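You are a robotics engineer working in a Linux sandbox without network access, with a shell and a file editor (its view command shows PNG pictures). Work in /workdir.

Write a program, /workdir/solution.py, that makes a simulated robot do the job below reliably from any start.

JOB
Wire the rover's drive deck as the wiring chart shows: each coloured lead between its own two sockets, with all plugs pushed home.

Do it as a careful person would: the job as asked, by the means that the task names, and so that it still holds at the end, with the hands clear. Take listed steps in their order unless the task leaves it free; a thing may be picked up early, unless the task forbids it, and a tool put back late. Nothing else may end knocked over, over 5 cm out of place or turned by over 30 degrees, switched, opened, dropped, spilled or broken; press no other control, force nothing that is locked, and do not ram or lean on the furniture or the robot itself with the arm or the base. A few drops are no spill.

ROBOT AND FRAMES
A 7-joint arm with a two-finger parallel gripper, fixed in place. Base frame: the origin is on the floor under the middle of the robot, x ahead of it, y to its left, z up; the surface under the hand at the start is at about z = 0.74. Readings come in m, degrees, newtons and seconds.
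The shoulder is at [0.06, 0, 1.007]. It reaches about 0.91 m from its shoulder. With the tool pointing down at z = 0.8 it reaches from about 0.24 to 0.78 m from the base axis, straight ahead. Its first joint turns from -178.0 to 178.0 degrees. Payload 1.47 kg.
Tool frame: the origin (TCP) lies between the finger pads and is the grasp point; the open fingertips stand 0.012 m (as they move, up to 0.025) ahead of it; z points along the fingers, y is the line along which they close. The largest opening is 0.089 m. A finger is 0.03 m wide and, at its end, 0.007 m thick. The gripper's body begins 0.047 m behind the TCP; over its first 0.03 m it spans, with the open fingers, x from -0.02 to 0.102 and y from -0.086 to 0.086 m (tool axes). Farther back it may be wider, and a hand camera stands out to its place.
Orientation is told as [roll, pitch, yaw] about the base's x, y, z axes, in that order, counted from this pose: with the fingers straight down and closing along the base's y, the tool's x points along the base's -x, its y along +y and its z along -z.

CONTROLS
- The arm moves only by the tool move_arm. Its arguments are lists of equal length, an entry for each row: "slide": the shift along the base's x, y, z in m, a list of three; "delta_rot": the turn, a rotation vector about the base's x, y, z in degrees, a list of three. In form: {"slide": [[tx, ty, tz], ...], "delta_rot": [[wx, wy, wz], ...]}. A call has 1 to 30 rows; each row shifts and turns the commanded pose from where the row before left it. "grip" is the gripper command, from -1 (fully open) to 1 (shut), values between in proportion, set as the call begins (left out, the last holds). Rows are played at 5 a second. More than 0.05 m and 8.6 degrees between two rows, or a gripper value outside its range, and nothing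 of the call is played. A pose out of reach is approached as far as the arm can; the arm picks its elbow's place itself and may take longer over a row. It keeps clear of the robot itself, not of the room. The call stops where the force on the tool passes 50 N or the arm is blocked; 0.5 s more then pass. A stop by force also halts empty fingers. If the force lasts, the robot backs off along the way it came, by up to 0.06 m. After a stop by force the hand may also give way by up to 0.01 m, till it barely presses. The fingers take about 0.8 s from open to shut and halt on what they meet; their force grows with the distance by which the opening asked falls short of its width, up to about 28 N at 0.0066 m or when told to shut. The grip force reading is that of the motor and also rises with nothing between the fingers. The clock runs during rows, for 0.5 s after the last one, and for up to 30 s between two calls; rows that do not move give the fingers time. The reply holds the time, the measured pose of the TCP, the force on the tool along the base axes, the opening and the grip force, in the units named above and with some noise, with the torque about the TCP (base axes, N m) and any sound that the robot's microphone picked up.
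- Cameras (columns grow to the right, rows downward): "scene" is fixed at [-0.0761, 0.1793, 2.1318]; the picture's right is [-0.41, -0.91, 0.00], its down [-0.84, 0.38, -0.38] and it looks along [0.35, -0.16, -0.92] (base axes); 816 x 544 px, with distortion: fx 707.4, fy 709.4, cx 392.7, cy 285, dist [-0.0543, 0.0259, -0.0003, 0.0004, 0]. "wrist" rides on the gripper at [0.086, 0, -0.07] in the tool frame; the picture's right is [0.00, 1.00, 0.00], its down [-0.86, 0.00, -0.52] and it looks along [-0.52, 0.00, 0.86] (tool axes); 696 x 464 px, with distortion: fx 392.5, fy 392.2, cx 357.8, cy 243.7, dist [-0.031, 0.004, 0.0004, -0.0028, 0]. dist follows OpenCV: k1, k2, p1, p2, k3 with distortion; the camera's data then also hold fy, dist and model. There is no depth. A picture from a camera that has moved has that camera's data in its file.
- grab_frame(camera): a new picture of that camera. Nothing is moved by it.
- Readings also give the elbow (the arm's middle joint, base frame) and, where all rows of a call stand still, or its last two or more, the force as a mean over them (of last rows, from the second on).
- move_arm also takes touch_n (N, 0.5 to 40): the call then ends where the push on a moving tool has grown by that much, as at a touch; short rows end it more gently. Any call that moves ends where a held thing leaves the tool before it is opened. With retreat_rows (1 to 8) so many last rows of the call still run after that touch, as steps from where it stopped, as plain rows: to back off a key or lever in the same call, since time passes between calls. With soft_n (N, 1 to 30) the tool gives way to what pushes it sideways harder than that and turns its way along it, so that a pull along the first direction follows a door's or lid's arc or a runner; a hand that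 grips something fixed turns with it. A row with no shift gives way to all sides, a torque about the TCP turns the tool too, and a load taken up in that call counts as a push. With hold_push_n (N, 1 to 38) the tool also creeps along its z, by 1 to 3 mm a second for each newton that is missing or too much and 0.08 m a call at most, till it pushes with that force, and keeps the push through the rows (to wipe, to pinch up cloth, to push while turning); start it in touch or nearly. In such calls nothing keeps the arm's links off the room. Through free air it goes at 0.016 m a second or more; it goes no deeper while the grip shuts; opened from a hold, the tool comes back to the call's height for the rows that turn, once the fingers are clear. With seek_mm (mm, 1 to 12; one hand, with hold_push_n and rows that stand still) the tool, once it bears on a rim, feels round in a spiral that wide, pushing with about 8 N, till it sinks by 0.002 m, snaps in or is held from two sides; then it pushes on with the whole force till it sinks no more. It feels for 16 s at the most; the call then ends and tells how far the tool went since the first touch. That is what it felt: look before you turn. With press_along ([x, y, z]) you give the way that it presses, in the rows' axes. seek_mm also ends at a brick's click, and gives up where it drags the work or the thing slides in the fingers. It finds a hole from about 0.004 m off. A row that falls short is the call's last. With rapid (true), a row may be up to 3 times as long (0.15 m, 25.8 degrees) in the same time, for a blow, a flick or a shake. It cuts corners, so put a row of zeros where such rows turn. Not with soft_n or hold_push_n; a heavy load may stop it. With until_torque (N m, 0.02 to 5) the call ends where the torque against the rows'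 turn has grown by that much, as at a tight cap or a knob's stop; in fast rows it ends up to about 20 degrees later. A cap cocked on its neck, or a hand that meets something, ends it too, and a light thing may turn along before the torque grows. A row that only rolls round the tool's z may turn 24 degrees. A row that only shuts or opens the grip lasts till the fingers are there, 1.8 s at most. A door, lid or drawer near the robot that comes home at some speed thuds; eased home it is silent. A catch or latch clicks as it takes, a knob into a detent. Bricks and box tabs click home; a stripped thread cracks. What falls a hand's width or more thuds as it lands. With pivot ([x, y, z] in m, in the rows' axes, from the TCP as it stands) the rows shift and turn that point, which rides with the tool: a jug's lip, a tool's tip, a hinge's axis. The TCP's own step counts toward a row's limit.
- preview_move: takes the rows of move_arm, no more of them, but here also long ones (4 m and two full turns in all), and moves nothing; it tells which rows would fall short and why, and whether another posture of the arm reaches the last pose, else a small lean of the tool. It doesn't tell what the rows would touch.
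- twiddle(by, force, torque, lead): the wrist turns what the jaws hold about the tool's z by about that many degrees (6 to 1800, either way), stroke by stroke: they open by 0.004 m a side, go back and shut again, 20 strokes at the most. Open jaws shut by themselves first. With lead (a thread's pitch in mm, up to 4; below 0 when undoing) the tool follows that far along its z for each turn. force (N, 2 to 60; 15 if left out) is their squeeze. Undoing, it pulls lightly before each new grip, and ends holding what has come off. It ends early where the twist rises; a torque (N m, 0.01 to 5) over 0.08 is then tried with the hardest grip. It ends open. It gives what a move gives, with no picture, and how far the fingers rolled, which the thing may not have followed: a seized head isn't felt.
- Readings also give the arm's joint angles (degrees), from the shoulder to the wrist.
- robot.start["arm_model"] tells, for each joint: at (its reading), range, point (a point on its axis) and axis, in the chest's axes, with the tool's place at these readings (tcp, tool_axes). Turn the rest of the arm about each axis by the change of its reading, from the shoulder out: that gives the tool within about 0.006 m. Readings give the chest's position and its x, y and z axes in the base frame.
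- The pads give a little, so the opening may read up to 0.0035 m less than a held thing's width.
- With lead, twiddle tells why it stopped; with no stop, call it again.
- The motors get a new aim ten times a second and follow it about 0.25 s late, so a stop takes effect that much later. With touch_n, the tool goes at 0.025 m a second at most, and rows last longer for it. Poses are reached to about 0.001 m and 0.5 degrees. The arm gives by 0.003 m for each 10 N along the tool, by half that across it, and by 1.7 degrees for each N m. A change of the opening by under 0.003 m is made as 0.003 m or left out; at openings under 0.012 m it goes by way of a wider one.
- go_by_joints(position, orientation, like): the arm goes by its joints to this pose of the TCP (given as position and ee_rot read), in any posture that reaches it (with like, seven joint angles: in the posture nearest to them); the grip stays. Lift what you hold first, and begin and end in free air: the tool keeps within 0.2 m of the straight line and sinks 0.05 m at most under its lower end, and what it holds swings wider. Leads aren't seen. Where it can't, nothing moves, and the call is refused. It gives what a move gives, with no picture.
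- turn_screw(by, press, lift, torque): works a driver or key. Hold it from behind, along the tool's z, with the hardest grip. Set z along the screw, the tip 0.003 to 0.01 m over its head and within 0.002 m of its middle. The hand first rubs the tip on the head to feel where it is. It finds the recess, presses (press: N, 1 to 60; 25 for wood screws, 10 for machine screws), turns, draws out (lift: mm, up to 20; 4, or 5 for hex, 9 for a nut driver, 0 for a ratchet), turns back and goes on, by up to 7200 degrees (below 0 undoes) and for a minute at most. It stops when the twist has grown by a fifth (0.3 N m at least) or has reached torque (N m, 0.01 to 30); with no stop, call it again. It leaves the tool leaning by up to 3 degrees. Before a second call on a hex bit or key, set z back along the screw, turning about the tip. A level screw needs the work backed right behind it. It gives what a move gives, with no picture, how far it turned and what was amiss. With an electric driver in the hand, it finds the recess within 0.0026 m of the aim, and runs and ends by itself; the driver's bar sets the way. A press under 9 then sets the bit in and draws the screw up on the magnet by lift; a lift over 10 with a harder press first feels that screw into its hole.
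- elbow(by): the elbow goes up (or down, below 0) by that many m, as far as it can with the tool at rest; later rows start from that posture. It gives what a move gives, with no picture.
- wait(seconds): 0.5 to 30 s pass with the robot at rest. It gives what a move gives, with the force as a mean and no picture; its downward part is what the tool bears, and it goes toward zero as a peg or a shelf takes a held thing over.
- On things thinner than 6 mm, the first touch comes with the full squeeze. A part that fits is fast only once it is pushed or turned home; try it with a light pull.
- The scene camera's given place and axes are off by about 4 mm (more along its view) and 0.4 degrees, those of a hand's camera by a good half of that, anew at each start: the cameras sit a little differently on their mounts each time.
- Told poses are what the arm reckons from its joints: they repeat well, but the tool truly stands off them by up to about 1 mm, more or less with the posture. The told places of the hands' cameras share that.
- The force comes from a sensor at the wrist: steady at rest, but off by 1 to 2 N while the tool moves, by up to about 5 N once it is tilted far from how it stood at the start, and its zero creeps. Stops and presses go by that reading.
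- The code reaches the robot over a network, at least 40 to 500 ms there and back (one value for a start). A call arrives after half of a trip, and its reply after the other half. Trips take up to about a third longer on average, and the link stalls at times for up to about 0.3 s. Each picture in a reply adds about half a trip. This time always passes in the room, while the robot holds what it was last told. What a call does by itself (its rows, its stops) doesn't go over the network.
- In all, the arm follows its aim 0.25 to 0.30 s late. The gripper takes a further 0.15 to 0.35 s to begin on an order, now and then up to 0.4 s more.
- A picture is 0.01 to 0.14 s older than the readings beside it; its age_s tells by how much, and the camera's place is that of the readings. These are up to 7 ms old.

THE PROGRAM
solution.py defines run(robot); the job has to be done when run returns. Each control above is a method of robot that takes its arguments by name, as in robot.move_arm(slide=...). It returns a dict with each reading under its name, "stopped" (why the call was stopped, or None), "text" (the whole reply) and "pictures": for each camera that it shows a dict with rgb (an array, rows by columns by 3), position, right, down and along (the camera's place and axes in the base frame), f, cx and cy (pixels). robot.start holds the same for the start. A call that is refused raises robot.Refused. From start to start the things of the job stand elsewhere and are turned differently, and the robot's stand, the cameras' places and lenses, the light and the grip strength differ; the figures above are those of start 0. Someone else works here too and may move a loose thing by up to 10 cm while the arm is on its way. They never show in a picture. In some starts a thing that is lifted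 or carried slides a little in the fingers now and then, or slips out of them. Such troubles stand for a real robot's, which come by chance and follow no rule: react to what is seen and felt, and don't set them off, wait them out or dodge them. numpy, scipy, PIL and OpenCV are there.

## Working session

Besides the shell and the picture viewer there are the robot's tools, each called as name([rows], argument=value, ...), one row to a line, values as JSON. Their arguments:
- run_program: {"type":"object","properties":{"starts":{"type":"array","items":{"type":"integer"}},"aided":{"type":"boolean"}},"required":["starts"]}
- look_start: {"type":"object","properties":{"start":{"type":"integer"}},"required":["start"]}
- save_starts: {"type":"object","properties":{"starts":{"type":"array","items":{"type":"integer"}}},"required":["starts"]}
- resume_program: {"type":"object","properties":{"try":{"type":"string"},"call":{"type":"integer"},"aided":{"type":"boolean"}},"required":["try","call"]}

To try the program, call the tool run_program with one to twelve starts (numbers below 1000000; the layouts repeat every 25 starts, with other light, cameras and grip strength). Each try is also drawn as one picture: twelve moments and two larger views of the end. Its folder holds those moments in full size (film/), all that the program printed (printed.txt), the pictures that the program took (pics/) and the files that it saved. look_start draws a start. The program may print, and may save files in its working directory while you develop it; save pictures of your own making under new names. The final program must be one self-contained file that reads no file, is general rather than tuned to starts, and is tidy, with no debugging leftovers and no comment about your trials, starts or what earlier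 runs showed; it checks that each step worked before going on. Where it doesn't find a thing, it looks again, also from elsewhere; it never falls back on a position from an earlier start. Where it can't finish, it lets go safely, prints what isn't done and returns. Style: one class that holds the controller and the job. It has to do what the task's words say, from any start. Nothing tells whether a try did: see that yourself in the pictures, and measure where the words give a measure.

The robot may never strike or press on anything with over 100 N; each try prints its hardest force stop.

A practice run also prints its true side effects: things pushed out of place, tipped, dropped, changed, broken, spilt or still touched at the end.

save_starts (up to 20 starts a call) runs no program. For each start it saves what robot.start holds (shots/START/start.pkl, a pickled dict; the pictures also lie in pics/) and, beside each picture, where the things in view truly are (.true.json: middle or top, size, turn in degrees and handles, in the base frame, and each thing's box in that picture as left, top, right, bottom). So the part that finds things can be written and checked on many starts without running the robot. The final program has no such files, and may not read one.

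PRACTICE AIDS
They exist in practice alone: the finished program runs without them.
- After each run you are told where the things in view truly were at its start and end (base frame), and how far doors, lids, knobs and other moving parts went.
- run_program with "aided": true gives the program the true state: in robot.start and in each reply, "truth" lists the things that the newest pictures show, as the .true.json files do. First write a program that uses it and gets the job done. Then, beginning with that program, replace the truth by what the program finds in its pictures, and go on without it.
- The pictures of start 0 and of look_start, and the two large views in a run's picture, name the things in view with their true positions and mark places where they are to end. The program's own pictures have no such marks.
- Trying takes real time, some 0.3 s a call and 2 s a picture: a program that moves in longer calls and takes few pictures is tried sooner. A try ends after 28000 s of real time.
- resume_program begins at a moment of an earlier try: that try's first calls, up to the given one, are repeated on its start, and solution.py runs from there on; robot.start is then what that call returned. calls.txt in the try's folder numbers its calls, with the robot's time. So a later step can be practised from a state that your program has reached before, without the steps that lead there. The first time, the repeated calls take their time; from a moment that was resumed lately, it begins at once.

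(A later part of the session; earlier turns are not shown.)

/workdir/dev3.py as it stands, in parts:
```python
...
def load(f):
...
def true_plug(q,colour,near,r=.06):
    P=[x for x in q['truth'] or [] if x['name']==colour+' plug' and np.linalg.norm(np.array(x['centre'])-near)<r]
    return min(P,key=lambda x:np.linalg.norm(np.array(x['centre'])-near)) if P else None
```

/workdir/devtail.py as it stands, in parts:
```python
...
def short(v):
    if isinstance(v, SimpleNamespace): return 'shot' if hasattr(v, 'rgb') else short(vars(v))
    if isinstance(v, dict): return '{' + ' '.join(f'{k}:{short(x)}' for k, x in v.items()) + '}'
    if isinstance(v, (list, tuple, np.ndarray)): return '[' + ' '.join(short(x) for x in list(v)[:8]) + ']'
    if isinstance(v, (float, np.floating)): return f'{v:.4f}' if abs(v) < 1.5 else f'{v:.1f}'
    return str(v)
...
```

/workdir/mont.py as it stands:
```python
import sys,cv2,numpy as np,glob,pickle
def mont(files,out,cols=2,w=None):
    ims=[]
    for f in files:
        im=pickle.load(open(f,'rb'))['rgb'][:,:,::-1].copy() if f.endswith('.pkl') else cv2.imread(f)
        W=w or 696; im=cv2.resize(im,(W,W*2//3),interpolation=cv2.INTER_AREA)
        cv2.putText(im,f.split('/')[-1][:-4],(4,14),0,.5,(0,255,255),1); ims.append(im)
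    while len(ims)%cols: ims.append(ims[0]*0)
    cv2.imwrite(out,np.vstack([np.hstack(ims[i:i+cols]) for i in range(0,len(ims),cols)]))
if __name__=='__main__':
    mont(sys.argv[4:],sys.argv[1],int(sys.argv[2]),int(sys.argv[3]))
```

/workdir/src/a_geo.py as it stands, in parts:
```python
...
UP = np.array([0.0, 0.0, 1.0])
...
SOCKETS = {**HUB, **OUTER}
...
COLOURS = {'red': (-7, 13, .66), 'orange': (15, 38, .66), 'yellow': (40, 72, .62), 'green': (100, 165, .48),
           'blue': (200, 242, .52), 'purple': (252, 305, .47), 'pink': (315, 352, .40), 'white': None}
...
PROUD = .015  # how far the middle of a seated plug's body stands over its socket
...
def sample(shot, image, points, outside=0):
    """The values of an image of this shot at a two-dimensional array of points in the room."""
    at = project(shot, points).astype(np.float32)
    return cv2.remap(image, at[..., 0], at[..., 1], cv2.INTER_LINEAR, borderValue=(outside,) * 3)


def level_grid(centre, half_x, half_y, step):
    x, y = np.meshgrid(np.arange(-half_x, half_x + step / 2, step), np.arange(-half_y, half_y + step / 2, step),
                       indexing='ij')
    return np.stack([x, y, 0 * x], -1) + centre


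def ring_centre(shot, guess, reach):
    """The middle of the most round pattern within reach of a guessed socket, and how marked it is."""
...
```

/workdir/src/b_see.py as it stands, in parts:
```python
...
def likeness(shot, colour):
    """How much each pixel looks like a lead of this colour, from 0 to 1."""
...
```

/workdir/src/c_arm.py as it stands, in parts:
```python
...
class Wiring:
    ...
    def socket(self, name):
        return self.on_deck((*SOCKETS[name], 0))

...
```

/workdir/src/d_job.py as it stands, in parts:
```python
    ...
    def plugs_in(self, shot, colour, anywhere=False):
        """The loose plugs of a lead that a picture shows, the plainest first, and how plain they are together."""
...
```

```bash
        first, anchor = self.expected.get(colour, 1), self.anchor(colour)
        finds = []
        for side in (first, -first):
            shot = self.overview(side)
            finds.append((*self.plugs_in(shot, colour), shot))
            if finds[-1][1] > (.5 if anchor else 1.1):
                break
        for yaw in (first * 50, -first * 50, first * 130, -first * 130):
            if max(find[1] for find in finds) < .5:
                self.unwind(drawn_in(*self.viewpoint(self.deck + .12 * heading(yaw), .4, yaw, 25, above=10)))
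                shot = self.look()
                finds.append((*self.plugs_in(shot, colour, anywhere=True), shot))
        plugs, _, shot = max(finds, key=lambda find: find[1])
        if not plugs:
            raise Trouble('no loose plug was found')
        self.expected[colour] = self.side_of(plugs[0])
        return plugs, shot

    # Taking a plug

    def grasp(self, colour, plug, angle):
        """How to take a plug by the back half of its body, with its pin at an angle to the fingers."""
        pin, anchor, ahead = plug_axes(plug)[:, 0], self.anchor(colour), bearing(plug[:3] - SHOULDER)
        yaw = bearing(plug[:3] - self.socket(anchor)) if anchor and pin[2] < -.8 else bearing(pin)
        yaw = yaw if abs(pin @ heading(yaw + 90)) < .2 else bearing(pin)
        yaw = ahead + np.clip(wrap(yaw - ahead), 2 - WRIST.swing, WRIST.swing - 2)
        tilt = np.degrees(np.arctan2(pin @ heading(yaw), -pin[2])) - angle
        axes = tool_axes(yaw, tilt)
        for below in np.arange(.007, .001, -.0005):
            middle = np.array([HEEL + below / np.cos(np.radians(angle)), 0, FINGERTIP]) + .001 * in_tool(angle)
            place = plug[:3] - axes @ middle
            if (place + axes @ (HEEL, 0, FINGERTIP))[2] > self.table + .0008:
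                break
        width = np.ptp(plug_solids(plug)[0] @ axes[:, 1])
        return SimpleNamespace(pose=(place, yaw, tilt), angle=angle, plug=plug, width=width, back=-axes @ in_tool(-38),
                               before=(place - .07 * axes @ in_tool(-38), yaw, tilt))

    def grasps(self, colour, plug):
        """The grasps that there is room for, beginning with those that leave least to swivel."""
        grasps = (self.grasp(colour, plug, angle) for angle in (30, 34, 24, 18, 44, 50, 56, 62, 68))
        return (grasp for grasp in grasps
                if -32 < grasp.pose[2] < 61 and min(self.clearance(*grasp.pose), spare_reach(*grasp.pose)) > 0)

    def best_grasp(self, colour, plug):
        """The first grasp that the hand can get to, with the way to just before it, or None."""
        place, yaw, tilt = self.pose
        for grasp in self.grasps(colour, plug):
            grasp.off = max(np.linalg.norm(grasp.before[0] - place) / .17, abs(wrap(grasp.pose[1] - yaw)) / 35,
                            abs(grasp.pose[2] - tilt) / 40)
            direct = grasp.off < 1 and self.passable([grasp.before, grasp.pose])
            grasp.way = [grasp.before] if direct else self.route(grasp.before, grasp.pose)
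            if grasp.way:
                return grasp
        return None

    def crowding(self, shot, colour, plug):
        """How much of the room that the fingers need beside a plug is taken by other leads."""
        places = corners(np.arange(-.022, .013, .002), (-.019, -.016, -.013, -.01, .01, .013, .016, .019), (-.005,))
        points = (plug[:3] + places @ turn([0, 0, plug[3]]).T)[None]
        return np.max([sample(shot, likeness(shot, other), points) for other in COLOURS if other != colour], axis=0).mean()

    def relocate(self, shots, colour, plug):
        """A plug as the last pictures show it, even if it has moved, and whether both pictures agree on it."""
        best = fit_plug(shots, colour, plug, self.table)
        near = sorted(lumps(shots[-1], colour, plug, .13, self.table), key=lambda lump: np.linalg.norm(lump - plug[:3]))
        if best[1] < .8 and near:
            best = max(best, locate_plug(shots, colour, near[0], self.table), key=lambda fit: fit[1])
        if best[1] > .4:
            return best[0], True
        best = max([best] + [locate_plug(shots[-1:], colour, lump, self.table) for lump in near[:3]], key=lambda fit: fit[1])
        if best[1] < .35:
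            raise Trouble('the plug is not where it was')
        return best[0], False

    def look_aside(self, colour, plug):
        """A near picture of a plug from beside the way that the hand will come, or None."""
        place, yaw, tilt = next(self.grasps(colour, plug), self.grasp(colour, plug, 60)).pose
        sides = [(place + .14 * UP + side * .12 * heading(yaw + 90), yaw, np.clip(tilt, 25, 42)) for side in (-1, 1)]
        for side in sorted(sides, key=lambda side: -np.linalg.norm(side[0] - self.deck)):
            goals = self.route(side)
            if goals:
                self.fly(*goals, grip=grip_for(AJAR))
                return self.look()
        return None

    def close_in(self, colour, plug, shot):
        """Looks at a plug from aside and from over it, and returns its grasp with the hand just before it."""
        for _ in range(3):
            aside = self.look_aside(colour, plug)
            if aside:
                plug, shot = self.relocate([shot, aside], colour, plug)[0], aside
            for looks in range(3):
                grasp = self.best_grasp(colour, plug)
                if grasp is None:
                    raise Trouble('the plug is out of reach')
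                if looks and grasp.off < .3:
                    return grasp
                self.fly(*grasp.way, grip=grip_for(max(AJAR, grasp.width + .009)))
                ahead = self.look()
                plug, agreed = self.relocate([shot, ahead], colour, plug)
                if not agreed:
                    shot = ahead
                    break
        raise Trouble('the plug does not keep still')

    def take(self, colour):
        plugs, shot = self.find_plugs(colour)

        def cost(plug):
            grasp = self.best_grasp(colour, plug)
            missed = sum(np.linalg.norm(plug[:3] - place) < .02 for place in self.missed)
            return 200 * self.crowding(shot, colour, plug) + 40 * missed + (grasp.angle + 2000 * grasp.width if grasp else 300)

        plug = min(plugs, key=cost) if len(plugs) > 1 else plugs[0]
        self.missed.append(plug[:3])
        grasp = self.close_in(colour, plug, shot)
        place, yaw, tilt = grasp.pose
        self.fly(grasp.before, (place + .03 * grasp.back, yaw, tilt), grip=grip_for(max(AJAR, grasp.width + .009)))
        if self.move((place + .012 * grasp.back, yaw, tilt), grasp.pose, step=.025, touch_n=8) < .003:
            self.spread(0)
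        if not .0135 < self.state['opening'] < (.0178 if grasp.width < .0175 else .0235):
            self.spread(max(AJAR, grasp.width + .009))
            self.move(grasp.before)
            raise Trouble('the fingers did not close on the plug')
        self.missed.pop()
        middle = (grasp.plug[:3] - self.tcp) @ self.axes * (1, 0, 1)
        self.held = SimpleNamespace(colour=colour, tip=middle + PINS[colour][0] * in_tool(grasp.angle), angle=grasp.angle,
                                    origin=grasp.pose, tries=0)
        self.fly(raised(grasp.pose, .04))

    # Carrying it

    def carrying(self, point, yaw, tilt, hold=None):
        """The pose that has the tip of the held plug at a point."""
        return point - tool_axes(yaw, tilt) @ (hold or self.held).tip, yaw, tilt

    def arches(self):
        """The ends of the leads that are done."""
        return [[self.socket(name) for name in ends] for ends in self.plan.values() if all(name in self.seated for name in ends)]

    def pushing(self, name, yaw, tilt):
        """The hand's poses with the held plug at a socket's mouth, and with it home and the hand given way."""
        mouth, upright = self.socket(name), swivelled(self.held, self.held.angle + tilt - 3)
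        seat = mouth - (PINS[self.held.colour][0] - PROUD) * UP
        return [self.carrying(mouth, yaw, tilt), self.carrying(seat, yaw, tilt - 3, upright)]

    def entries(self, name, cord):
        """The hand's yaws and tilts for a socket, best first, with the cord to leave it towards a bearing."""
        mouth, options = self.socket(name), []
        now = self.path([self.pose])[0][1]
        for yaw in bearing(mouth - SHOULDER) + np.arange(-150, 151, 15):
            hand = mouth + np.outer((.04, .08, .11, .14), heading(yaw))
            cost = ((wrap(yaw + 180 - cord) / 22) ** 2 + abs(yaw - now) / 40
                    + sum(3 * ramp(segment_distance(hand, *ends), .05, .02).sum() for ends in self.arches())
                    + sum(15 * ramp(abs(wrap(yaw - old.yaw)), 50, 10) for old in self.tried[name]))
            for lean in (0, 14, 19, 24, 29, 34, 40, 46):
                tilt = lean - self.held.angle
                poses = self.pushing(name, yaw, tilt)
                if tilt > -36 and min(min(self.clearance(*pose), spare_reach(*pose)) for pose in poses) > 0:
                    cramped = 12 * ramp(spare_reach(*poses[1]), .06, 0)
                    options.append((cost + cramped + lean + 8 * (lean > 0), yaw, tilt))
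                    break
        return [option[1:] for option in sorted(options)]

    def lay_ways(self, name, partner):
        """The bearings from a socket in which its lead's other end may be left on the table, best first."""
        mouth, colour = self.socket(name), self.held.colour

        def cost(angle):
            way = heading(angle)
            end = (mouth + SPAN * way) * (1, 1, 0) + self.table * UP
            line = mouth + np.arange(.03, .19, .01)[:, None] * way + .035 * UP
            grasp = self.grasp(colour, np.array([*end[:2], self.table + .016, angle, 30, 0]), 30)
            return (60 * (1 - bare(self.views[self.side_of(end)], level_grid(end, .045, .045, .005), colour))
                    + 2000 * max(0, .05 - self.room(end[None] + .02 * UP)[0]) + 1000 * max(0, .025 - self.room(line).min())
                    + 1000 * max(0, .01 - min(self.clearance(*grasp.pose) + .009, spare_reach(*grasp.pose)))
                    + sum(4 * ramp(segment_distance(line, *ends), .03, .01).sum() for ends in self.arches())
                    + sum(20 * ramp(abs(wrap(angle - old.way)), 40, 10) for old in self.tried[name])
                    + 2000 * max(0, self.deck[0] - .15 - end[0]) + 4 * (self.side_of(end) != self.side_of(self.tcp))
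                    + abs(wrap(angle - bearing(self.socket(partner) - mouth))) / 8)

        return sorted(range(-170, 180, 5), key=cost)

    def hoisted(self, goal):
        """The poses that lift the whole lead and take it over a pose, clear of the deck if it has to be crossed."""
        place, yaw, tilt = self.pose
        crossing = self.side_of(goal[0]) != self.side_of(place) or abs(place[1] - self.deck[1]) < .17
        height = self.table + (.40 if crossing else .30)
        return [drawn_in(*at_height((place - .08 * heading(yaw) * (tilt > 10), yaw, np.clip(tilt, -10, 10)), height)),
                drawn_in(*at_height((*goal[:2], 0), height))]

    def bring_first(self, name, partner):
        """Lifts the whole lead and trails it to a socket, so that its other end is left lying on the table."""
        mouth = self.socket(name)
        for way in self.lay_ways(name, partner)[:24]:
            out = heading(way)
            for (yaw, tilt), (start, lean) in itertools.product(self.entries(name, way)[:4], ((SPAN, 75), (.16, 70), (.16, 55))):
                lay = way + 180, lean - self.held.angle
                goals = [self.carrying(mouth + start * out + .17 * UP, *lay),
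                         self.carrying(mouth + .03 * out + OVER_LEADS * UP, *lay),
                         self.carrying(mouth + .09 * UP, *lay), self.carrying(mouth + HOVER * UP, yaw, tilt)]
                if spare_reach(*goals[0]) > 0 and self.passable(self.hoisted(goals[0]) + goals + self.pushing(name, yaw, tilt)):
                    self.tried[name].append(SimpleNamespace(yaw=yaw, way=way))
                    self.expected[self.held.colour] = self.side_of(mouth + SPAN * out)
                    return self.fly(*self.hoisted(goals[0]), *goals)
        raise Trouble('the socket is out of reach')

    def slackened(self, anchor):
        """The pose that has the held plug over the other leads and near enough to its plugged-in end."""
        place, yaw, tilt = self.pose
        out = (place + self.axes @ self.held.tip - self.socket(anchor)) * (1, 1, 0)
        return drawn_in(*self.carrying(self.socket(anchor) + min(.16, np.linalg.norm(out)) * unit(out) + OVER_LEADS * UP,
                                       yaw, min(tilt, 10)))

    def bring_second(self, name, anchor):
        """Carries a plug whose other end is plugged in to its socket, keeping the cord slack."""
        mouth = self.socket(name)
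        cord = bearing(self.socket(anchor) - mouth)
        for yaw, tilt in self.entries(name, cord)[:14]:
            goals = [self.slackened(anchor), self.carrying(mouth + OVER_LEADS * UP, yaw, tilt),
                     self.carrying(mouth + HOVER * UP, yaw, tilt)]
            if self.passable(goals + self.pushing(name, yaw, tilt)):
                self.tried[name].append(SimpleNamespace(yaw=yaw, way=cord))
                return self.fly(*goals)
        raise Trouble('the socket is out of reach')

    def put_back(self):
        """Lays the held plug down where it was taken, or else lets it go low over the table beside the deck."""
        anchor, origin = self.anchor(self.held.colour), self.held.origin
        spots = [origin] + [self.carrying(self.socket(anchor or '6') + SPAN * heading(way) - .025 * UP, way, 25)
                            for way in (90, -90, 60, -60, 120, -120)]
        for place, yaw, tilt in spots:
            over = drawn_in(place - (.06 if anchor else .14) * heading(yaw) + .14 * UP, yaw, min(tilt, 20))
            goals = ([self.slackened(anchor)] if anchor else self.hoisted(over)) + [over, (place + .02 * UP, yaw, tilt)]
            if self.passable(goals):
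                self.move(*goals)
                self.move((place + .002 * UP, yaw, tilt), touch_n=5)
                self.expected[self.held.colour] = self.side_of(place)
                break
        self.let_go()

    def let_go(self):
        self.held = None
        self.spread(max(AJAR, self.state['opening'] + .006))
        self.move(drawn_in(*raised(self.pose, .1)), touch_n=4)
        self.rise()

    # Setting it in

    def sight_socket(self, name):
        """A socket's mouth, moved onto the line of sight in which its ring shows."""
        shot, mouth = self.look(), self.socket(name)
        ring, _ = ring_centre(shot, mouth, .004)
        if ring is None:
            return mouth
        sight = unit(ring - shot.place)
        seen = shot.place + sight * ((mouth - shot.place) @ sight)
        return seen if np.linalg.norm(seen - mouth) < .0025 else mouth

    def press(self, force, slides, turns=None, **options):
        return self.play(slides, turns, hold_push_n=force, press_along=[0, 0, -1], **options)

    def swivel(self, lean, yaw):
        """With the pin's tip in the mouth, eases the fingers and moves them on till the plug stands upright."""
        ahead, pivot = heading(yaw), pivot_of(self.held)
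        self.press(13, [STILL] * 2 + [.001 * ahead] * 5)
        self.press(13, [STILL] * 5, grip=grip_for(self.state['opening'] - .003))
        goal = (self.tcp + self.axes @ pivot) @ ahead + travel_for(lean)
        for _ in range(3):
            left = goal - (self.tcp + self.axes @ pivot) @ ahead
            if left < .0012:
                break
            left += max(-.003, (7 + self.force @ ahead) / 2000)
            count = int(left / .002) + 1
            self.press(13, [ahead * left / count] * count + [STILL] * 2)
        left = goal - (self.tcp + self.axes @ pivot) @ ahead
        self.held = swivelled(self.held, lean - np.degrees(left / LEVER[0]))
        self.press(10, [STILL] * 5, grip=grip_for(0), soft_n=1)

    def rock_home(self, yaw, snaps):
        """Pushes harder, and rocks the plug about its tip, until there has been one more snap."""
        rocked = 0
        for rock in (0, 7, -7, 14, -14):
            if self.heard['snap'] > snaps:
                break
            if rock != rocked:
                count = abs(rock - rocked) // 2 + 1
                self.press(14, [STILL] * count, [heading(yaw + 90) * (rock - rocked) / count] * count,
                           pivot=(self.axes @ self.held.tip).tolist())
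                rocked = rock
            self.press(28 if rock else 35, [STILL] * 7, soft_n=1)

    def wrench(self):
        readings = []
        for _ in range(3):
            self.note(self.robot.wait(seconds=.5))
            readings.append([*self.force, *self.state['moment']])
        return np.mean(readings, axis=0)

    def feel_tip(self, level):
        """With the pin's tip on a block's top, tells from the force and the moment how the plug sits in the fingers."""
        self.press(24, [STILL] * 6)
        pressed, axes, depth = self.wrench(), self.axes, level - self.tcp[2]
        self.move(raised(self.pose, .018))
        fx, fy, fz, mx, my, _ = pressed - self.wrench()
        tip = np.array([(depth * fx - my) / max(fz, 1), (mx + depth * fy) / max(fz, 1), depth]) @ axes
        if fz < 12 or np.linalg.norm(tip - self.held.tip) > .025 or abs(tip[1]) > .006:
            raise Trouble('something other than the pin bears on the deck')
        old, new = self.held.tip - pivot_of(self.held), tip - pivot_of(self.held)
        self.held.angle += np.degrees(np.arctan2(new[0], new[2]) - np.arctan2(old[0], old[2]))
        self.held.tip = tip * (1, .5, 1)

    def plug_in(self, name):
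        """From just over a socket, feels the held plug into it and pushes it home."""
        _, yaw, planned = self.pose
        mouth, snaps = self.sight_socket(name), self.heard['snap']
        for _ in range(3):
            lean = self.held.angle + planned if self.held.angle + planned > 7 else 0
            tilt = lean - self.held.angle
            short = (.002 - .0025 * np.sin(np.radians(lean))) * (lean > 0)
            landing = self.carrying(mouth + .003 * UP - short * heading(yaw), yaw, tilt)
            self.fly(raised(landing, .015))
            if self.move(landing, touch_n=6) > .012:
                break
            if lean:
                self.swivel(lean, yaw)
            if self.heard['snap'] == snaps:
                self.press(28, [STILL] * 3, seek_mm=6, soft_n=1)
            sank = (self.tcp + self.axes @ self.held.tip)[2] < mouth[2] - .004 or 'sank' in str(self.state['stopped'])
            if sank:
                self.rock_home(yaw, snaps)
            if sank or self.heard['snap'] > snaps:
                break
            self.feel_tip(mouth[2])
        self.press(2, [STILL] * 4, soft_n=1)
        if self.heard['snap'] == snaps:
            self.move(raised(self.pose, HOVER), step=.015)
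            raise Trouble('the plug did not go home')
        self.seated[name], self.seats[name] = self.held.colour, (self.pose, self.held, self.state['opening'])
        self.let_go()

    def unplug(self, name):
        """Takes a plug out of its socket again, in the grip that set it in."""
        pose, hold, opening = self.seats[name]
        goals = self.route(raised(pose, OVER_LEADS), raised(pose, .02), skip=name)
        if goals is None:
            raise Trouble('the plugged-in end is out of reach')
        self.fly(*goals, raised(pose, .04), grip=grip_for(max(AJAR, opening + .006)))
        if self.move(pose, touch_n=8) < .003:
            self.spread(0)
        if not .0135 < self.state['opening'] < opening + .002:
            self.let_go()
            raise Trouble('the fingers did not close on the plugged-in end')
        self.held, hold.tries = hold, 0
        del self.seated[name]
        self.move(raised(pose, .012), step=.002)
        self.fly(raised(pose, HOVER))
E
cat > src/e_run.py <<'E'

    # The job

    def survey(self):
        """Finds the deck, reads the chart, and notes on which side of the deck each lead lies."""
        self.find_deck()
        self.read_chart()
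        self.gauge_deck()
        shots = {side: self.overview(side) for side in (-1, 1)}
        for colour in COLOURS:
            self.expected[colour] = max(shots, key=lambda side: self.plugs_in(shots[side], colour)[1])

    def order(self):
        """The leads from the middle of the hub outwards, but none before one whose socket it would cover."""
        order = []
        for colour in sorted(self.plan, key=lambda colour: abs(HUB[self.plan[colour][0]][1])):
            ends = [self.socket(name) for name in self.plan[colour]]
            order += [other for other, names in self.plan.items() if other != colour and
                      min(segment_distance(self.socket(name), *ends) for name in names) < .018] + [colour]
        return list(dict.fromkeys(order))

    def open_ends(self, colour):
        return [name for name in self.plan[colour] if name not in self.seated]

    def wire_end(self, colour, afresh):
        """Plugs in one more end of a lead; to do it afresh, the end that is in comes out first."""
        if self.held and self.held.tries >= 2:
            self.put_back()
        if not self.held:
            if afresh and self.anchor(colour):
                self.unplug(self.anchor(colour))
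            else:
                self.take(colour)
        self.held.tries += 1
        name, anchor = self.open_ends(colour)[0], self.anchor(colour)
        if anchor:
            self.bring_second(name, anchor)
        else:
            self.bring_first(*self.plan[colour])
        self.plug_in(name)

    def wire(self, colour):
        """Plugs in both ends of a lead, trying again in other ways where something goes wrong."""
        setbacks = misses = 0
        while self.open_ends(colour) and setbacks < 7:
            try:
                self.wire_end(colour, afresh=misses == 2)
                misses = 0
            except (Trouble, self.robot.Refused) as trouble:
                self.troubles[colour] = trouble
                setbacks, misses = setbacks + 1, 0 if self.held else (misses + 1) % 3
        self.free_hand()

    def free_hand(self):
        try:
            if self.held:
                self.put_back()
        except (Trouble, self.robot.Refused):
            self.let_go()

    def check_seats(self):
        """Looks at the deck from three sides, and forgets the plugs whose sockets show empty."""
        for yaw in (-70, 0, 70):
            self.unwind(drawn_in(*self.viewpoint(self.deck, .4, yaw, 25)))
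            shot = self.look()
            for name in list(self.seated):
                if socket_empty(shot, self.socket(name), self.seated[name]):
                    del self.seated[name]

    def run(self):
        try:
            self.survey()
        except (Trouble, self.robot.Refused) as trouble:
            print(f'Nothing is wired: {trouble}.')
            return
        for _ in range(3):
            for colour in self.order():
                self.wire(colour)
            self.check_seats()
            if len(self.seated) == len(SOCKETS):
                break
        for colour in self.plan:
            for name in self.open_ends(colour):
                print(f'The {colour} lead is not in socket {name}: {self.troubles.get(colour, "it came out again")}.')


def run(robot):
    Wiring(robot).run()
E
python3 - <<'E'
p='/workdir/src/c_arm.py'; s=open(p).read()
s=s.replace("        self.held = None\n\n    # Moving","        self.missed = []\n        self.troubles = {}\n        self.held = None\n\n    # Moving")
open(p,'w').write(s)
p='/workdir/src/b_see.py'; s=open(p).read()
s=s.replace('''def chart_points(''','''def bare(shot, points, colour=None):
    """How much of a two-dimensional array of points shows bare table, or else the lead of one colour."""
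    plain = ((shot.tint < .2) * (np.abs(shot.value / shot.ground - 1) < .3) * shot.clear).astype(np.float32)
    if colour:
        plain = np.maximum(plain, cv2.dilate(likeness(shot, colour), np.ones((5, 5))))
    return sample(shot, plain, points).mean()


def one_lead(shot, colour, first, second):
    """Whether two plugs are joined by a cord of their colour, which other leads may cross."""
    if not .03 < np.linalg.norm(first[:3] - second[:3]) < .31:
        return False
    cord = cv2.dilate((likeness(shot, colour) > .25).astype(np.uint8), np.ones((13, 13)))
    columns, rows = np.clip(project(shot, [first[:3], second[:3]]).astype(int), 0, np.array(cord.shape[::-1]) - 1).T
    return len(set(cv2.connectedComponents(cord)[1][rows, columns])) == 1


def socket_empty(shot, mouth, colour):
    """Whether a picture shows a socket's ring, and no plug over it."""
    body = sample(shot, likeness(shot, colour), level_grid(mouth + PROUD * UP, .006, .006, .002)).mean()
    return body < .2 and ring_centre(shot, mouth, .002)[1] > .01


def chart_points(''')
open(p,'w').write(s)
E
cat > build.sh <<'E'
#!/bin/bash
# build.sh [main file]: with a main file builds the development version, without it the final one
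cd /workdir
if [ -n "$1" ]; then cat src/[a-e]_*.py devtail.py $1 > solution.py; else cat src/[a-e]_*.py > solution.py; fi
python3 -m py_compile solution.py && wc -l solution.py
E
python3 - <<'E'
p='/workdir/devtail.py'; s=open(p).read()
a=s.index("    def see_held"); b=s.index("    def relocate")
s=s[:a]+'''    def peek(self, what):
        if self.robot.aided: log('   peek', what); self.look()
    def press(self, force, slides, turns=None, **options):
        r = super().press(force, slides, turns, **options)
        if 'seek_mm' in options and not self.heard['snap'] > self.snaps0: self.peek('after seek')
        return r
    def plug_in(self, name):
        self.snaps0 = self.heard['snap']; return super().plug_in(name)
    def feel_tip(self, level):
        super().feel_tip(level); self.peek('after feel')
'''+s[b:]
s=s.replace("fit = super().relocate(shots, colour, plug); t =","fit, ok = super().relocate(shots, colour, plug); t =").replace("        return fit\n","        return fit, ok\n").replace("log('   refit', short(fit),","log('   refit', ok, short(fit),")
s=s.replace("s.pic = None","s.pic = None; s.aided = 'truth' in robot.start")
s=s.replace("            if name == 'grab_frame': s.pic = r['pictures'][k['camera']]\n","            if name in ('grab_frame', 'preview_move') and 'heard' in r['text']: log('   between calls', [l for l in r['text'].split('\\n') if 'heard' in l])\n            if name == 'grab_frame': s.pic = r['pictures'][k['camera']]\n")
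s=s.replace("short(r[:3] if name == 'entries' else r)","short(r[:4] if name in ('entries', 'lay_ways') else r)")
s=s.replace("QUIET = ('entries', 'lay_way', 'find_plugs', 'push_home')","QUIET = ('lay_ways', 'find_plugs')")
s=s.replace("'put_down', 'unplug', 'check_seats', 'tow'","'put_back', 'unplug', 'check_seats', 'feel_tip', 'rock_home'")
s=s.replace("seated=dict(self.seated),","seated=dict(self.seated), seats={n: (a, vars(b), c) for n, (a, b, c) in self.seats.items()},")
s=s.replace("import pickle, time","import pickle, time")
open(p,'w').write(s)
p='/workdir/dev3.py'; s=open(p).read()
s=s.replace("[a-d]_","[a-e]_").replace("{'pictures':{'wrist':s.q}}","{'pictures':{'wrist':s.q},'text':''}")
open(p,'w').write(s)
E
cat > m1.py <<'E'
def run(robot):
    w = Dev(Spy(robot))
    try: w.run()
    except Exception: log(traceback.format_exc()); print('CRASH')
    log('deck', w.deck, w.skew, w.mount, w.chart, w.heard)
    print(len(w.seated), w.heard)
E
./build.sh m1.py; cat sumup.py
```

```text
1270 solution.py
import sys,re,glob
for d in sorted(sum((glob.glob(f'/workdir/runs/{r}*') for r in sys.argv[1:]),[])):
    out=[];cur=None;n=0;pic=0;t=0
    for l in open(d+'/log.txt'):
        m=re.match(r'  (\d+) t(\d+)',l)
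        if m: n=int(m.group(1)); t=m.group(2)
        m=re.match(r'   pic (\d+)',l)
        if m: pic=int(m.group(1))
        if l.startswith('wire_end ['): cur=[l.split()[1][1:4],f'c{n}']; out.append(cur)
        elif cur is None: continue
        elif l.startswith('plug_in ['): cur.append('>'+l.split()[1][1:-1])
        elif l.startswith('swivel ['): cur.append('sw'+l.split()[1][1:].split('.')[0])
        elif ' !! ' in l and not l.startswith('wire_end'): cur.append(f"!!{l.split()[0]}:{l.split('!! ')[1].strip()[4:]}(c{n},p{pic})")
        elif 'heard' in l: cur.append(re.search(r'heard: (\w+)',l).group(1)+(re.search(r'hold=(\d+)',l) or [0,''])[1])
        elif 'stopped in' in l: cur.append(f'STOP(c{n})')
        elif re.match(r'(put_down|unplug|tow|check_seats|recover) \[',l): cur.append(l.split()[0])
        elif 'Error' in l: cur.append(l.strip())
    print('==',d.split('/')[-1],'t',t); print(' | '.join(' '.join(c) for c in out))
```

```bash
cd /workdir && cat > t_find.py <<'E'
from dev3 import *
for d in sorted(glob.glob(f'runs/{sys.argv[1]}*')):
    out={c:[] for c in COLOURS}; t=time.time()
    for f in sys.argv[2:] or ['008','009']:
        w,shot,q=load(f'{d}/q{f}.pkl')
        for c in COLOURS:
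            P,m=w.plugs_in(shot,c); e=''
            for p in P:
                x=true_plug(q,c,p[:3]); e+='' if x is None else f"({np.linalg.norm(p[:2]-x['centre'][:2])*1000:.0f})"
            out[c].append(f'{m:.2f}{e}' if P else '-')
    print(d[5:],' | '.join(c[:3]+' '+' '.join(v) for c,v in out.items()),f'{time.time()-t:.0f}s')
E
python3 t_find.py 018; cat > t_empty.py <<'E'
from dev3 import *
for f in sys.argv[1:]:
    w,shot,q=load(f); A=[];B=[]
    for n in SOCKETS:
        c=w.seated.get(n); m=w.socket(n); r=ring_centre(shot,m,.002)[1]
        if c: A.append(f"{n}:{sample(shot, likeness(shot, c), level_grid(m + PROUD * UP, .006, .006, .002)).mean():.1f}/{r*1000:.0f}")
        else: B.append(f'{n}:{r*1000:.0f}')
    print(f,'seated',*A,'| empty',*B)
E
python3 t_empty.py $(for s in 0 2 5 7; do ls runs/018_start$s/q*.pkl | tail -1; done) runs/018_start0/q005.pkl runs/018_start7/q005.pkl
```

```text
018_start0 red - 1.85(2)(1) | ora - 1.81(2) | yel 1.78(1)(0) - | gre 1.82(2)(1) - | blu - 1.84(1)(1) | pur 1.82 - | pin 1.78 - | whi - 1.60(1)(2) 3s
018_start2 red - 1.83(1)(0) | ora - 1.82 | yel 1.79(1)(2) - | gre 1.80(2)(2) - | blu - 1.82(1)(0) | pur 1.83 - | pin 1.83 - | whi - 1.60(2)(1) 2s
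018_start5 red - 1.84(1)(2) | ora - 1.78(2) | yel 1.81(2)(3) - | gre 1.83(2)(2) - | blu - 1.83(2)(1) | pur 1.80 - | pin 1.80 - | whi - 1.62(2)(2) 3s
018_start7 red - 1.83(1)(1) | ora - 1.82(1) | yel 1.80(2)(1) - | gre 1.80(0)(0) - | blu - 1.83(0)(1) | pur 1.82 - | pin 1.79 - | whi - 1.67(1)(1) 3s
runs/018_start0/q177.pkl seated 1:0.5/13 2:1.0/0 3:1.0/11 4:0.9/13 5:1.0/0 6:1.0/0 8:1.0/8 BATTERY:1.0/0 RADIO:1.0/3 LR:1.0/0 LM:1.0/6 LF:0.8/13 RR:0.9/0 RF:1.0/7 | empty 7:102 RM:170
runs/018_start2/q157.pkl seated 1:1.0/0 2:1.0/0 3:1.0/0 5:0.9/0 6:1.0/0 8:0.9/0 BATTERY:1.0/0 RADIO:1.0/4 LR:1.0/8 RF:1.0/0 | empty 4:73 7:216 LM:241 LF:229 RR:0 RM:404
runs/018_start5/q155.pkl seated 1:1.0/0 2:0.9/0 3:1.0/0 4:0.6/26 5:1.0/0 7:1.0/0 8:1.0/0 BATTERY:1.0/10 RADIO:1.0/4 LR:1.0/0 LF:0.7/17 RM:1.0/13 RF:1.0/10 | empty 6:142 LM:157 RR:0
runs/018_start7/q122.pkl seated 1:0.7/14 3:1.0/0 5:1.0/0 7:1.0/0 LR:1.0/0 RM:1.0/0 RF:1.0/12 | empty 2:93 4:99 6:100 8:81 BATTERY:77 RADIO:84 LM:93 LF:86 RR:0
runs/018_start0/q005.pkl seated | empty 1:0 2:0 3:0 4:0 5:0 6:0 7:0 8:0 BATTERY:0 RADIO:0 LR:0 LM:0 LF:0 RR:0 RM:261 RF:0
runs/018_start7/q005.pkl seated | empty 1:0 2:0 3:0 4:0 5:0 6:0 7:0 8:0 BATTERY:0 RADIO:0 LR:0 LM:267 LF:270 RR:0 RM:0 RF:0
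```

```bash
cd /workdir && sed -i 's/ring_centre(shot, mouth, .002)\[1\] > .01/ring_centre(shot, mouth, .002)[1] > .045/' src/b_see.py && python3 - <<'E'
p='/workdir/sumup.py'; s=open(p).read()
s=s.replace("elif 'stopped in' in l: cur.append(f'STOP(c{n})')","elif 'stopped in' in l and 'sank' not in l: cur.append(('touch' if 'touc=' in l else 'STOP')+f'(c{n})')\n        elif 'out of reach' in l and m is None and l.startswith('  '): cur.append(f'short(c{n})')")
s=s.replace("(put_down|unplug|tow|check_seats|recover)","(put_back|unplug|feel_tip|check_seats)")
s=s.replace("l.split()[1][1:4]","l.split()[1][1:4]")
s=s.replace("+(re.search(r'hold=(\\d+)',l) or [0,''])[1])","+('' if 'seek=' in l else f'(c{n})'))")
open(p,'w').write(s)
E
./build.sh m1.py
```

```text
1270 solution.py
```

run_program(starts=[0,2,5,7], aided=true)

```text
start 0: the program ran to its end; ended at 1008 s after 547 calls; force stops 0; side effects: none; picture: runs/020_start0/film.png
truly, at the start (base frame, m): red lead middle [0.419, 0.299, 0.744]; red plug middle [0.283, 0.282, 0.748], turned -83.0 degrees; red plug middle [0.555, 0.316, 0.748], turned -83.0 degrees; yellow lead middle [0.437, -0.398, 0.744]; yellow plug middle [0.573, -0.396, 0.748], turned -89.0 degrees; blue lead middle [0.362, 0.364, 0.744]; blue plug middle [0.225, 0.362, 0.748], turned -89.0 degrees; blue plug middle [0.499, 0.366, 0.748], turned -89.0 degrees; white lead middle [0.481, 0.17, 0.744]; white plug middle [0.346, 0.154, 0.748], turned -84.0 degrees; white plug middle [0.617, 0.186, 0.748], turned -83.0 degrees; green lead middle [0.375, -0.265, 0.744]; green plug middle [0.512, -0.266, 0.748], turned -87.0 degrees; orange lead middle [0.407, 0.23, 0.744]; orange plug middle [0.271, 0.216, 0.748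], turned -84.0 degrees; orange plug middle [0.543, 0.245, 0.748], turned -84.0 degrees
truly, at the end (base frame, m): red lead middle [0.395, 0.046, 0.836]; red plug middle [0.405, 0.105, 0.787], turned -178.0 degrees; red plug middle [0.416, 0.014, 0.787], turned -103.0 degrees; yellow lead middle [0.454, -0.027, 0.801]; yellow plug middle [0.483, -0.062, 0.787], turned 52.0 degrees; yellow plug middle [0.415, -0.033, 0.787], turned 175.0 degrees; blue lead middle [0.354, -0.11, 0.804]; blue plug middle [0.306, -0.173, 0.787], turned -48.0 degrees; blue plug middle [0.415, -0.08, 0.787], turned -88.0 degrees; white lead middle [0.433, -0.165, 0.855]; white plug middle [0.483, -0.172, 0.786], turned 38.0 degrees; white plug middle [0.415, -0.127, 0.786], turned -81.0 degrees; green lead middle [0.427, 0.046, 0.856]; green plug middle [0.483, 0.047, 0.787], turned 126.0 degrees; green plug middle [0.375, 0.015, 0.787], turned 152.0 degrees; orange lead middle [0.327, 0.022, 0.841]
16 {'snap': 16, 'pop': 0}

start 2: the program ran to its end; ended at 1497 s after 836 calls; force stops 11, the hardest at 85 N; side effects: none; picture: runs/020_start2/film.png
truly, at the start (base frame, m): red lead middle [0.469, 0.252, 0.744]; red plug middle [0.334, 0.275, 0.748], turned -100.0 degrees; red plug middle [0.603, 0.229, 0.748], turned -100.0 degrees; yellow lead middle [0.522, -0.328, 0.744]; yellow plug middle [0.386, -0.314, 0.748], turned -96.0 degrees; yellow plug middle [0.658, -0.341, 0.748], turned -96.0 degrees; blue lead middle [0.414, 0.332, 0.744]; blue plug middle [0.282, 0.365, 0.748], turned -104.0 degrees; blue plug middle [0.547, 0.298, 0.748], turned -104.0 degrees; white lead middle [0.436, 0.128, 0.744]; white plug middle [0.3, 0.147, 0.748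], turned -98.0 degrees; white plug middle [0.571, 0.11, 0.748], turned -98.0 degrees; green lead middle [0.362, -0.309, 0.744]; green plug middle [0.225, -0.314, 0.748], turned -88.0 degrees; green plug middle [0.498, -0.305, 0.748], turned -88.0 degrees; orange lead middle [0.37, 0.197, 0.744]
truly, at the end (base frame, m): red lead middle [0.374, 0.013, 0.814]; red plug middle [0.415, -0.036, 0.786], turned 84.0 degrees; red plug middle [0.405, 0.055, 0.786], turned -8.0 degrees; yellow lead middle [0.451, -0.073, 0.807]; yellow plug middle [0.484, -0.112, 0.787], turned 77.0 degrees; yellow plug middle [0.415, -0.083, 0.787], turned -177.0 degrees; blue lead middle [0.353, -0.152, 0.819]; blue plug middle [0.415, -0.13, 0.786], turned 98.0 degrees; blue plug middle [0.307, -0.222, 0.787], turned 139.0 degrees; white lead middle [0.432, -0.217, 0.851]; white plug middle [0.484, -0.222, 0.787], turned 63.0 degrees; white plug middle [0.416, -0.177, 0.787], turned -86.0 degrees; green lead middle [0.41, -0.108, 0.796]; green plug middle [0.454, -0.088, 0.753], turned -16.0 degrees; green plug middle [0.401, -0.067, 0.787], turned -46.0 degrees; orange lead middle [0.319, -0.025, 0.802]
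The orange lead is not in socket RR: the plug is out of reach.
The green lead is not in socket 5: the plug is out of reach.
The green lead is not in socket LR: the plug is out of reach.
13 {'snap': 18, 'pop': 5}

start 5: the program ran to its end; ended at 1510 s after 822 calls; force stops 1, the hardest at 54 N; side effects: none; picture: runs/020_start5/film.png
truly, at the start (base frame, m): red lead middle [0.478, 0.344, 0.744]; red plug middle [0.341, 0.35, 0.748], turned -93.0 degrees; red plug middle [0.614, 0.338, 0.748], turned -93.0 degrees; yellow lead middle [0.469, -0.349, 0.744]; yellow plug middle [0.332, -0.354, 0.748], turned -88.0 degrees; yellow plug middle [0.605, -0.345, 0.748], turned -88.0 degrees; blue lead middle [0.49, 0.455, 0.744]; blue plug middle [0.355, 0.435, 0.748], turned -82.0 degrees; blue plug middle [0.626, 0.474, 0.748], turned -82.0 degrees; white lead middle [0.503, 0.22, 0.744]; white plug middle [0.367, 0.209, 0.748], turned -85.0 degrees; white plug middle [0.639, 0.232, 0.748], turned -85.0 degrees; green lead middle [0.562, -0.25, 0.744]; green plug middle [0.43, -0.212, 0.748], turned -106.0 degrees; green plug middle [0.694, -0.287, 0.748], turned -103.0 degrees; orange lead middle [0.568, 0.248, 0.744]
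truly, at the end (base frame, m): red lead middle [0.48, 0.1, 0.798]; red plug middle [0.505, 0.155, 0.787], turned -177.0 degrees; red plug middle [0.515, 0.064, 0.787], turned -96.0 degrees; yellow lead middle [0.544, 0.025, 0.803]; yellow plug middle [0.583, -0.012, 0.787], turned 48.0 degrees; yellow plug middle [0.515, 0.017, 0.786], turned -177.0 degrees; blue lead middle [0.461, -0.066, 0.806]; blue plug middle [0.407, -0.122, 0.786], turned -47.0 degrees; blue plug middle [0.515, -0.03, 0.787], turned -78.0 degrees; white lead middle [0.533, -0.113, 0.854]; white plug middle [0.583, -0.121, 0.787], turned 17.0 degrees; white plug middle [0.515, -0.077, 0.786], turned -86.0 degrees; green lead middle [0.467, 0.05, 0.8]; green plug middle [0.481, 0.046, 0.787], turned -100.0 degrees; green plug middle [0.44, 0.127, 0.763], turned 29.0 degrees; orange lead middle [0.425, 0.049, 0.823]
The green lead is not in socket 5: the plug is out of reach.
The green lead is not in socket LR: the plug is out of reach.
14 {'snap': 16, 'pop': 2}

start 7: the program ran to its end; ended at 1085 s after 516 calls; force stops 0; side effects: none; picture: runs/020_start7/film.png
truly, at the start (base frame, m): red lead middle [0.606, 0.334, 0.744]; red plug middle [0.47, 0.32, 0.748], turned -84.0 degrees; red plug middle [0.742, 0.348, 0.748], turned -84.0 degrees; yellow lead middle [0.657, -0.376, 0.744]; yellow plug middle [0.525, -0.411, 0.748], turned -76.0 degrees; yellow plug middle [0.788, -0.336, 0.748], turned -73.0 degrees; blue lead middle [0.528, 0.37, 0.744]; blue plug middle [0.392, 0.368, 0.748], turned -89.0 degrees; blue plug middle [0.665, 0.372, 0.748], turned -89.0 degrees; white lead middle [0.547, 0.2, 0.744]; white plug middle [0.41, 0.201, 0.748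], turned -90.0 degrees; white plug middle [0.683, 0.199, 0.748], turned -90.0 degrees; green lead middle [0.535, -0.273, 0.744]; green plug middle [0.399, -0.255, 0.748], turned -97.0 degrees; green plug middle [0.67, -0.291, 0.748], turned -97.0 degrees; orange lead middle [0.614, 0.225, 0.744]
truly, at the end (base frame, m): red lead middle [0.536, 0.065, 0.852]; red plug middle [0.555, 0.105, 0.786], turned 176.0 degrees; red plug middle [0.565, 0.014, 0.787], turned -103.0 degrees; yellow lead middle [0.6, -0.024, 0.804]; yellow plug middle [0.633, -0.063, 0.787], turned 8.0 degrees; yellow plug middle [0.565, -0.033, 0.786], turned 176.0 degrees; blue lead middle [0.51, -0.114, 0.805]; blue plug middle [0.457, -0.172, 0.787], turned -37.0 degrees; blue plug middle [0.566, -0.08, 0.787], turned -83.0 degrees; white lead middle [0.592, -0.16, 0.859]; white plug middle [0.565, -0.127, 0.787], turned 106.0 degrees; white plug middle [0.633, -0.171, 0.787], turned 180.0 degrees; green lead middle [0.586, 0.028, 0.857]; green plug middle [0.525, 0.014, 0.787], turned -30.0 degrees; green plug middle [0.633, 0.048, 0.787], turned -8.0 degrees; orange lead middle [0.477, 0.007, 0.84]
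16 {'snap': 17, 'pop': 1}
```

```bash
cd /workdir && python3 sumup.py 020
```

```text
== 020_start0 t 1008
ora c18 >6 snap(c48) | ora c52 >RR snap | yel c75 >2 snap | yel c101 >LM snap | pin c124 >8 snap(c148) | pin c152 >RADIO snap | blu c175 >3 snap(c203) | blu c207 >RF snap | pur c230 >7 sw14 !!plug_in:plug did not go home(c268,p49) | pur c268 >7 STOP(c277) STOP(c278) snap(c281) | pur c285 >RM sw14 !!plug_in:plug did not go home(c320,p56) | pur c320 >RM feel_tip !!feel_tip:thing other than the pin bears on the deck(c335,p58) !!plug_in:thing other than the pin bears on the deck(c335,p58) | pur c335 put_back >RM sw14 snap(c368) | red c372 >1 snap | red c398 >BATTERY snap | gre c421 >5 sw34 snap(c452) | gre c456 >LR snap(c481) | whi c485 >4 sw14 snap(c514) | whi c518 >LF snap check_seats
== 020_start2 t 1497
ora c18 >6 snap | ora c45 >RR snap | yel c68 >2 snap | yel c94 >LM snap(c115) | pin c119 >8 snap touch(c145) STOP(c146) | pin c146 pop(c147) >RADIO snap | blu c170 >3 STOP(c201) !!plug_in:plug did not go home(c205,p39) | blu c205 >3 snap | blu c217 >RF snap | pur c240 >7 sw14 feel_tip snap | pur c283 >RM sw13 snap(c308) | red c312 >1 snap | red c339 >BATTERY snap | gre c362 >5 sw14 feel_tip snap(c389) pop(c398) touch(c399) | gre c403 >LR snap | whi c426 >4 snap | whi c452 >LF snap check_seats | ora c481 !!take:hand did not get where it was going(c501,p90) | ora c501 STOP(c502) STOP(c506) !!take:hand did not get where it was going(c506,p91) | ora c506 unplug !!unplug:plugged-in end is out of reach(c506,p91) | ora c506 STOP(c507) STOP(c511) !!take:hand did not get where it was going(c511,p92) | ora c511 STOP(c512) STOP(c516) !!take:hand did not get where it was going(c516,p93) | ora c516 unplug !!unplug:plugged-in end is out of reach(c516,p93) | ora c516 >RR snap(c546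) touch(c549) pop(c550) | gre c550 !!take:plug is out of reach(c565,p107) | gre c565 !!take:plug is not where it was(c581,p114) | gre c581 unplug pop(c587) >5 sw13 feel_tip touch(c612) !!plug_in:plug did not go home(c625,p118) | gre c625 >5 !!plug_in:plug did not go home(c645,p120) | gre c645 put_back >5 sw24 snap | gre c682 !!take:plug is out of reach(c687,p127) | gre c687 !!take:plug is out of reach(c694,p129) | gre c694 unplug pop(c701) !!unplug:plug slipped out of the fingers(c701,p129) check_seats | ora c708 !!take:plug is out of reach(c717,p136) | ora c717 !!take:plug is out of reach(c727,p140) | ora c727 unplug !!unplug:plugged-in end is out of reach(c727,p140) | ora c727 !!take:plug is out of reach(c737,p144) | ora c737 !!take:plug is out of reach(c747,p148) | ora c747 unplug !!unplug:plugged-in end is out of reach(c747,p148) | ora c747 !!take:plug is out of reach(c757,p152) | gre c757 !!take:plug is out of reach(c767,p156) | gre c767 !!take:plug is out of reach(c777,p160) | gre c777 !!take:plug is out of reach(c787,p164) | gre c787 !!take:plug is out of reach(c797,p168) | gre c797 !!take:plug is out of reach(c807,p172) | gre c807 !!take:plug is out of reach(c817,p176) | gre c817 !!take:plug is out of reach(c827,p180) check_seats
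== 020_start5 t 1510
ora c18 >6 snap | ora c44 >RR snap(c68) | yel c73 >2 snap | yel c99 >LM snap(c124) | pin c128 >8 snap | pin c154 >RADIO snap(c179) | blu c183 >3 snap(c211) | blu c215 >RF snap | pur c238 >7 sw19 snap(c266) | pur c270 !!find_plugs:oose plug was found(c281,p56) !!take:oose plug was found(c281,p56) | pur c281 !!find_plugs:oose plug was found(c293,p62) !!take:oose plug was found(c293,p62) | pur c293 unplug pop(c300) >7 snap(c314) | pur c319 >RM sw29 snap | red c356 >1 snap | red c382 >BATTERY snap | gre c405 >5 sw13 !!plug_in:plug did not go home(c443,p85) | gre c443 >5 !!plug_in:plug did not go home(c462,p87) | gre c462 put_back >5 !!plug_in:plug did not go home(c504,p92) | gre c504 >5 !!plug_in:plug did not go home(c524,p94) | gre c524 put_back >5 sw13 snap touch(c563) pop(c564) | gre c564 !!take:plug is out of reach(c572,p102) | gre c572 !!take:plug is out of reach(c582,p106) | gre c582 unplug touch(c586) !!unplug:fingers did not close on the plugged-in end(c589,p106) | whi c589 touch(c602) !!take:fingers did not close on the plug(c604,p109) | whi c604 >4 sw13 snap | whi c635 >LF snap(c660) check_seats | gre c669 !!take:plug is out of reach(c678,p125) | gre c678 !!take:plug is out of reach(c688,p129) | gre c688 !!take:plug is out of reach(c698,p133) | gre c698 !!take:plug is out of reach(c708,p137) | gre c708 !!take:plug is out of reach(c718,p141) | gre c718 !!take:plug is out of reach(c728,p145) | gre c728 !!take:plug is out of reach(c738,p149) check_seats | gre c745 !!take:plug is out of reach(c754,p156) | gre c754 !!take:plug is out of reach(c764,p160) | gre c764 !!take:plug is out of reach(c774,p164) | gre c774 !!take:plug is out of reach(c784,p168) | gre c784 !!take:plug is out of reach(c794,p172) | gre c794 !!take:plug is out of reach(c804,p176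) | gre c804 !!take:plug is out of reach(c814,p180) check_seats
== 020_start7 t 1085
ora c18 >6 snap(c43) | ora c47 >RR snap | yel c70 >2 snap(c94) | yel c98 >LM snap | pin c121 >8 snap(c153) | pin c157 >RADIO snap(c178) | blu c182 >3 snap | blu c208 >RF snap(c232) | pur c237 >7 sw13 snap(c266) | pur c270 !!find_plugs:oose plug was found(c281,p57) !!take:oose plug was found(c281,p57) | pur c281 !!find_plugs:oose plug was found(c293,p63) !!take:oose plug was found(c293,p63) | pur c293 unplug pop(c299) >7 snap(c309) | pur c313 >RM sw29 snap | red c350 >1 snap | red c376 >BATTERY snap | gre c399 >5 sw13 snap | gre c430 >LR snap(c451) | whi c455 >4 snap | whi c481 >LF snap(c506) check_seats
```

```bash
cd /workdir && ls -l --time-style=full-iso runs/020_*/log.txt runs/020_*/q001.png runs/020_*/q009.png | cut -c30-; python3 mont.py v/a.png 3 620 runs/020_start0/q0{92,93,94}.png $(ls runs/020_start7/q*.png | tail -3); ls runs/020_start0/q*.png | tail -1
```

```text
42 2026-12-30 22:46:20.657629165 +0000 runs/020_start0/log.txt
34 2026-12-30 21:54:45.277498607 +0000 runs/020_start0/q001.png
87 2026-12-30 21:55:25.877500319 +0000 runs/020_start0/q009.png
98 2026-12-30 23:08:50.013686078 +0000 runs/020_start2/log.txt
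65 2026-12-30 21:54:43.733498542 +0000 runs/020_start2/q001.png
70 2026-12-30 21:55:20.217500081 +0000 runs/020_start2/q009.png
27 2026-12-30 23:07:54.369683731 +0000 runs/020_start5/log.txt
73 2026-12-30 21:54:42.125498474 +0000 runs/020_start5/q001.png
17 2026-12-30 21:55:20.825500106 +0000 runs/020_start5/q009.png
55 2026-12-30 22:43:06.109620959 +0000 runs/020_start7/log.txt
96 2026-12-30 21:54:42.989498510 +0000 runs/020_start7/q001.png
24 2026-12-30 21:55:27.377500383 +0000 runs/020_start7/q009.png
runs/020_start0/q093.png[ WARN:0@0.023] global loadsave.cpp:275 findDecoder imread_('runs/020_start0/q094.png'): can't open/read file: check file path/integrity
Traceback (most recent call last):
  File "/workdir/mont.py", line 11, in <module>
    mont(sys.argv[4:],sys.argv[1],int(sys.argv[2]),int(sys.argv[3]))
    ~~~~^^^^^^^^^^^^^^^^^^^^^^^^^^^^^^^^^^^^^^^^^^^^^^^^^^^^^^^^^^^^
  File "/workdir/mont.py", line 6, in mont
    W=w or 696; im=cv2.resize(im,(W,W*2//3),interpolation=cv2.INTER_AREA)
                   ~~~~~~~~~~^^^^^^^^^^^^^^^^^^^^^^^^^^^^^^^^^^^^^^^^^^^^
cv2.error: OpenCV(4.12.0) /io/opencv/modules/imgproc/src/resize.cpp:4208: error: (-215:Assertion failed) !ssize.empty() in function 'resize'
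```

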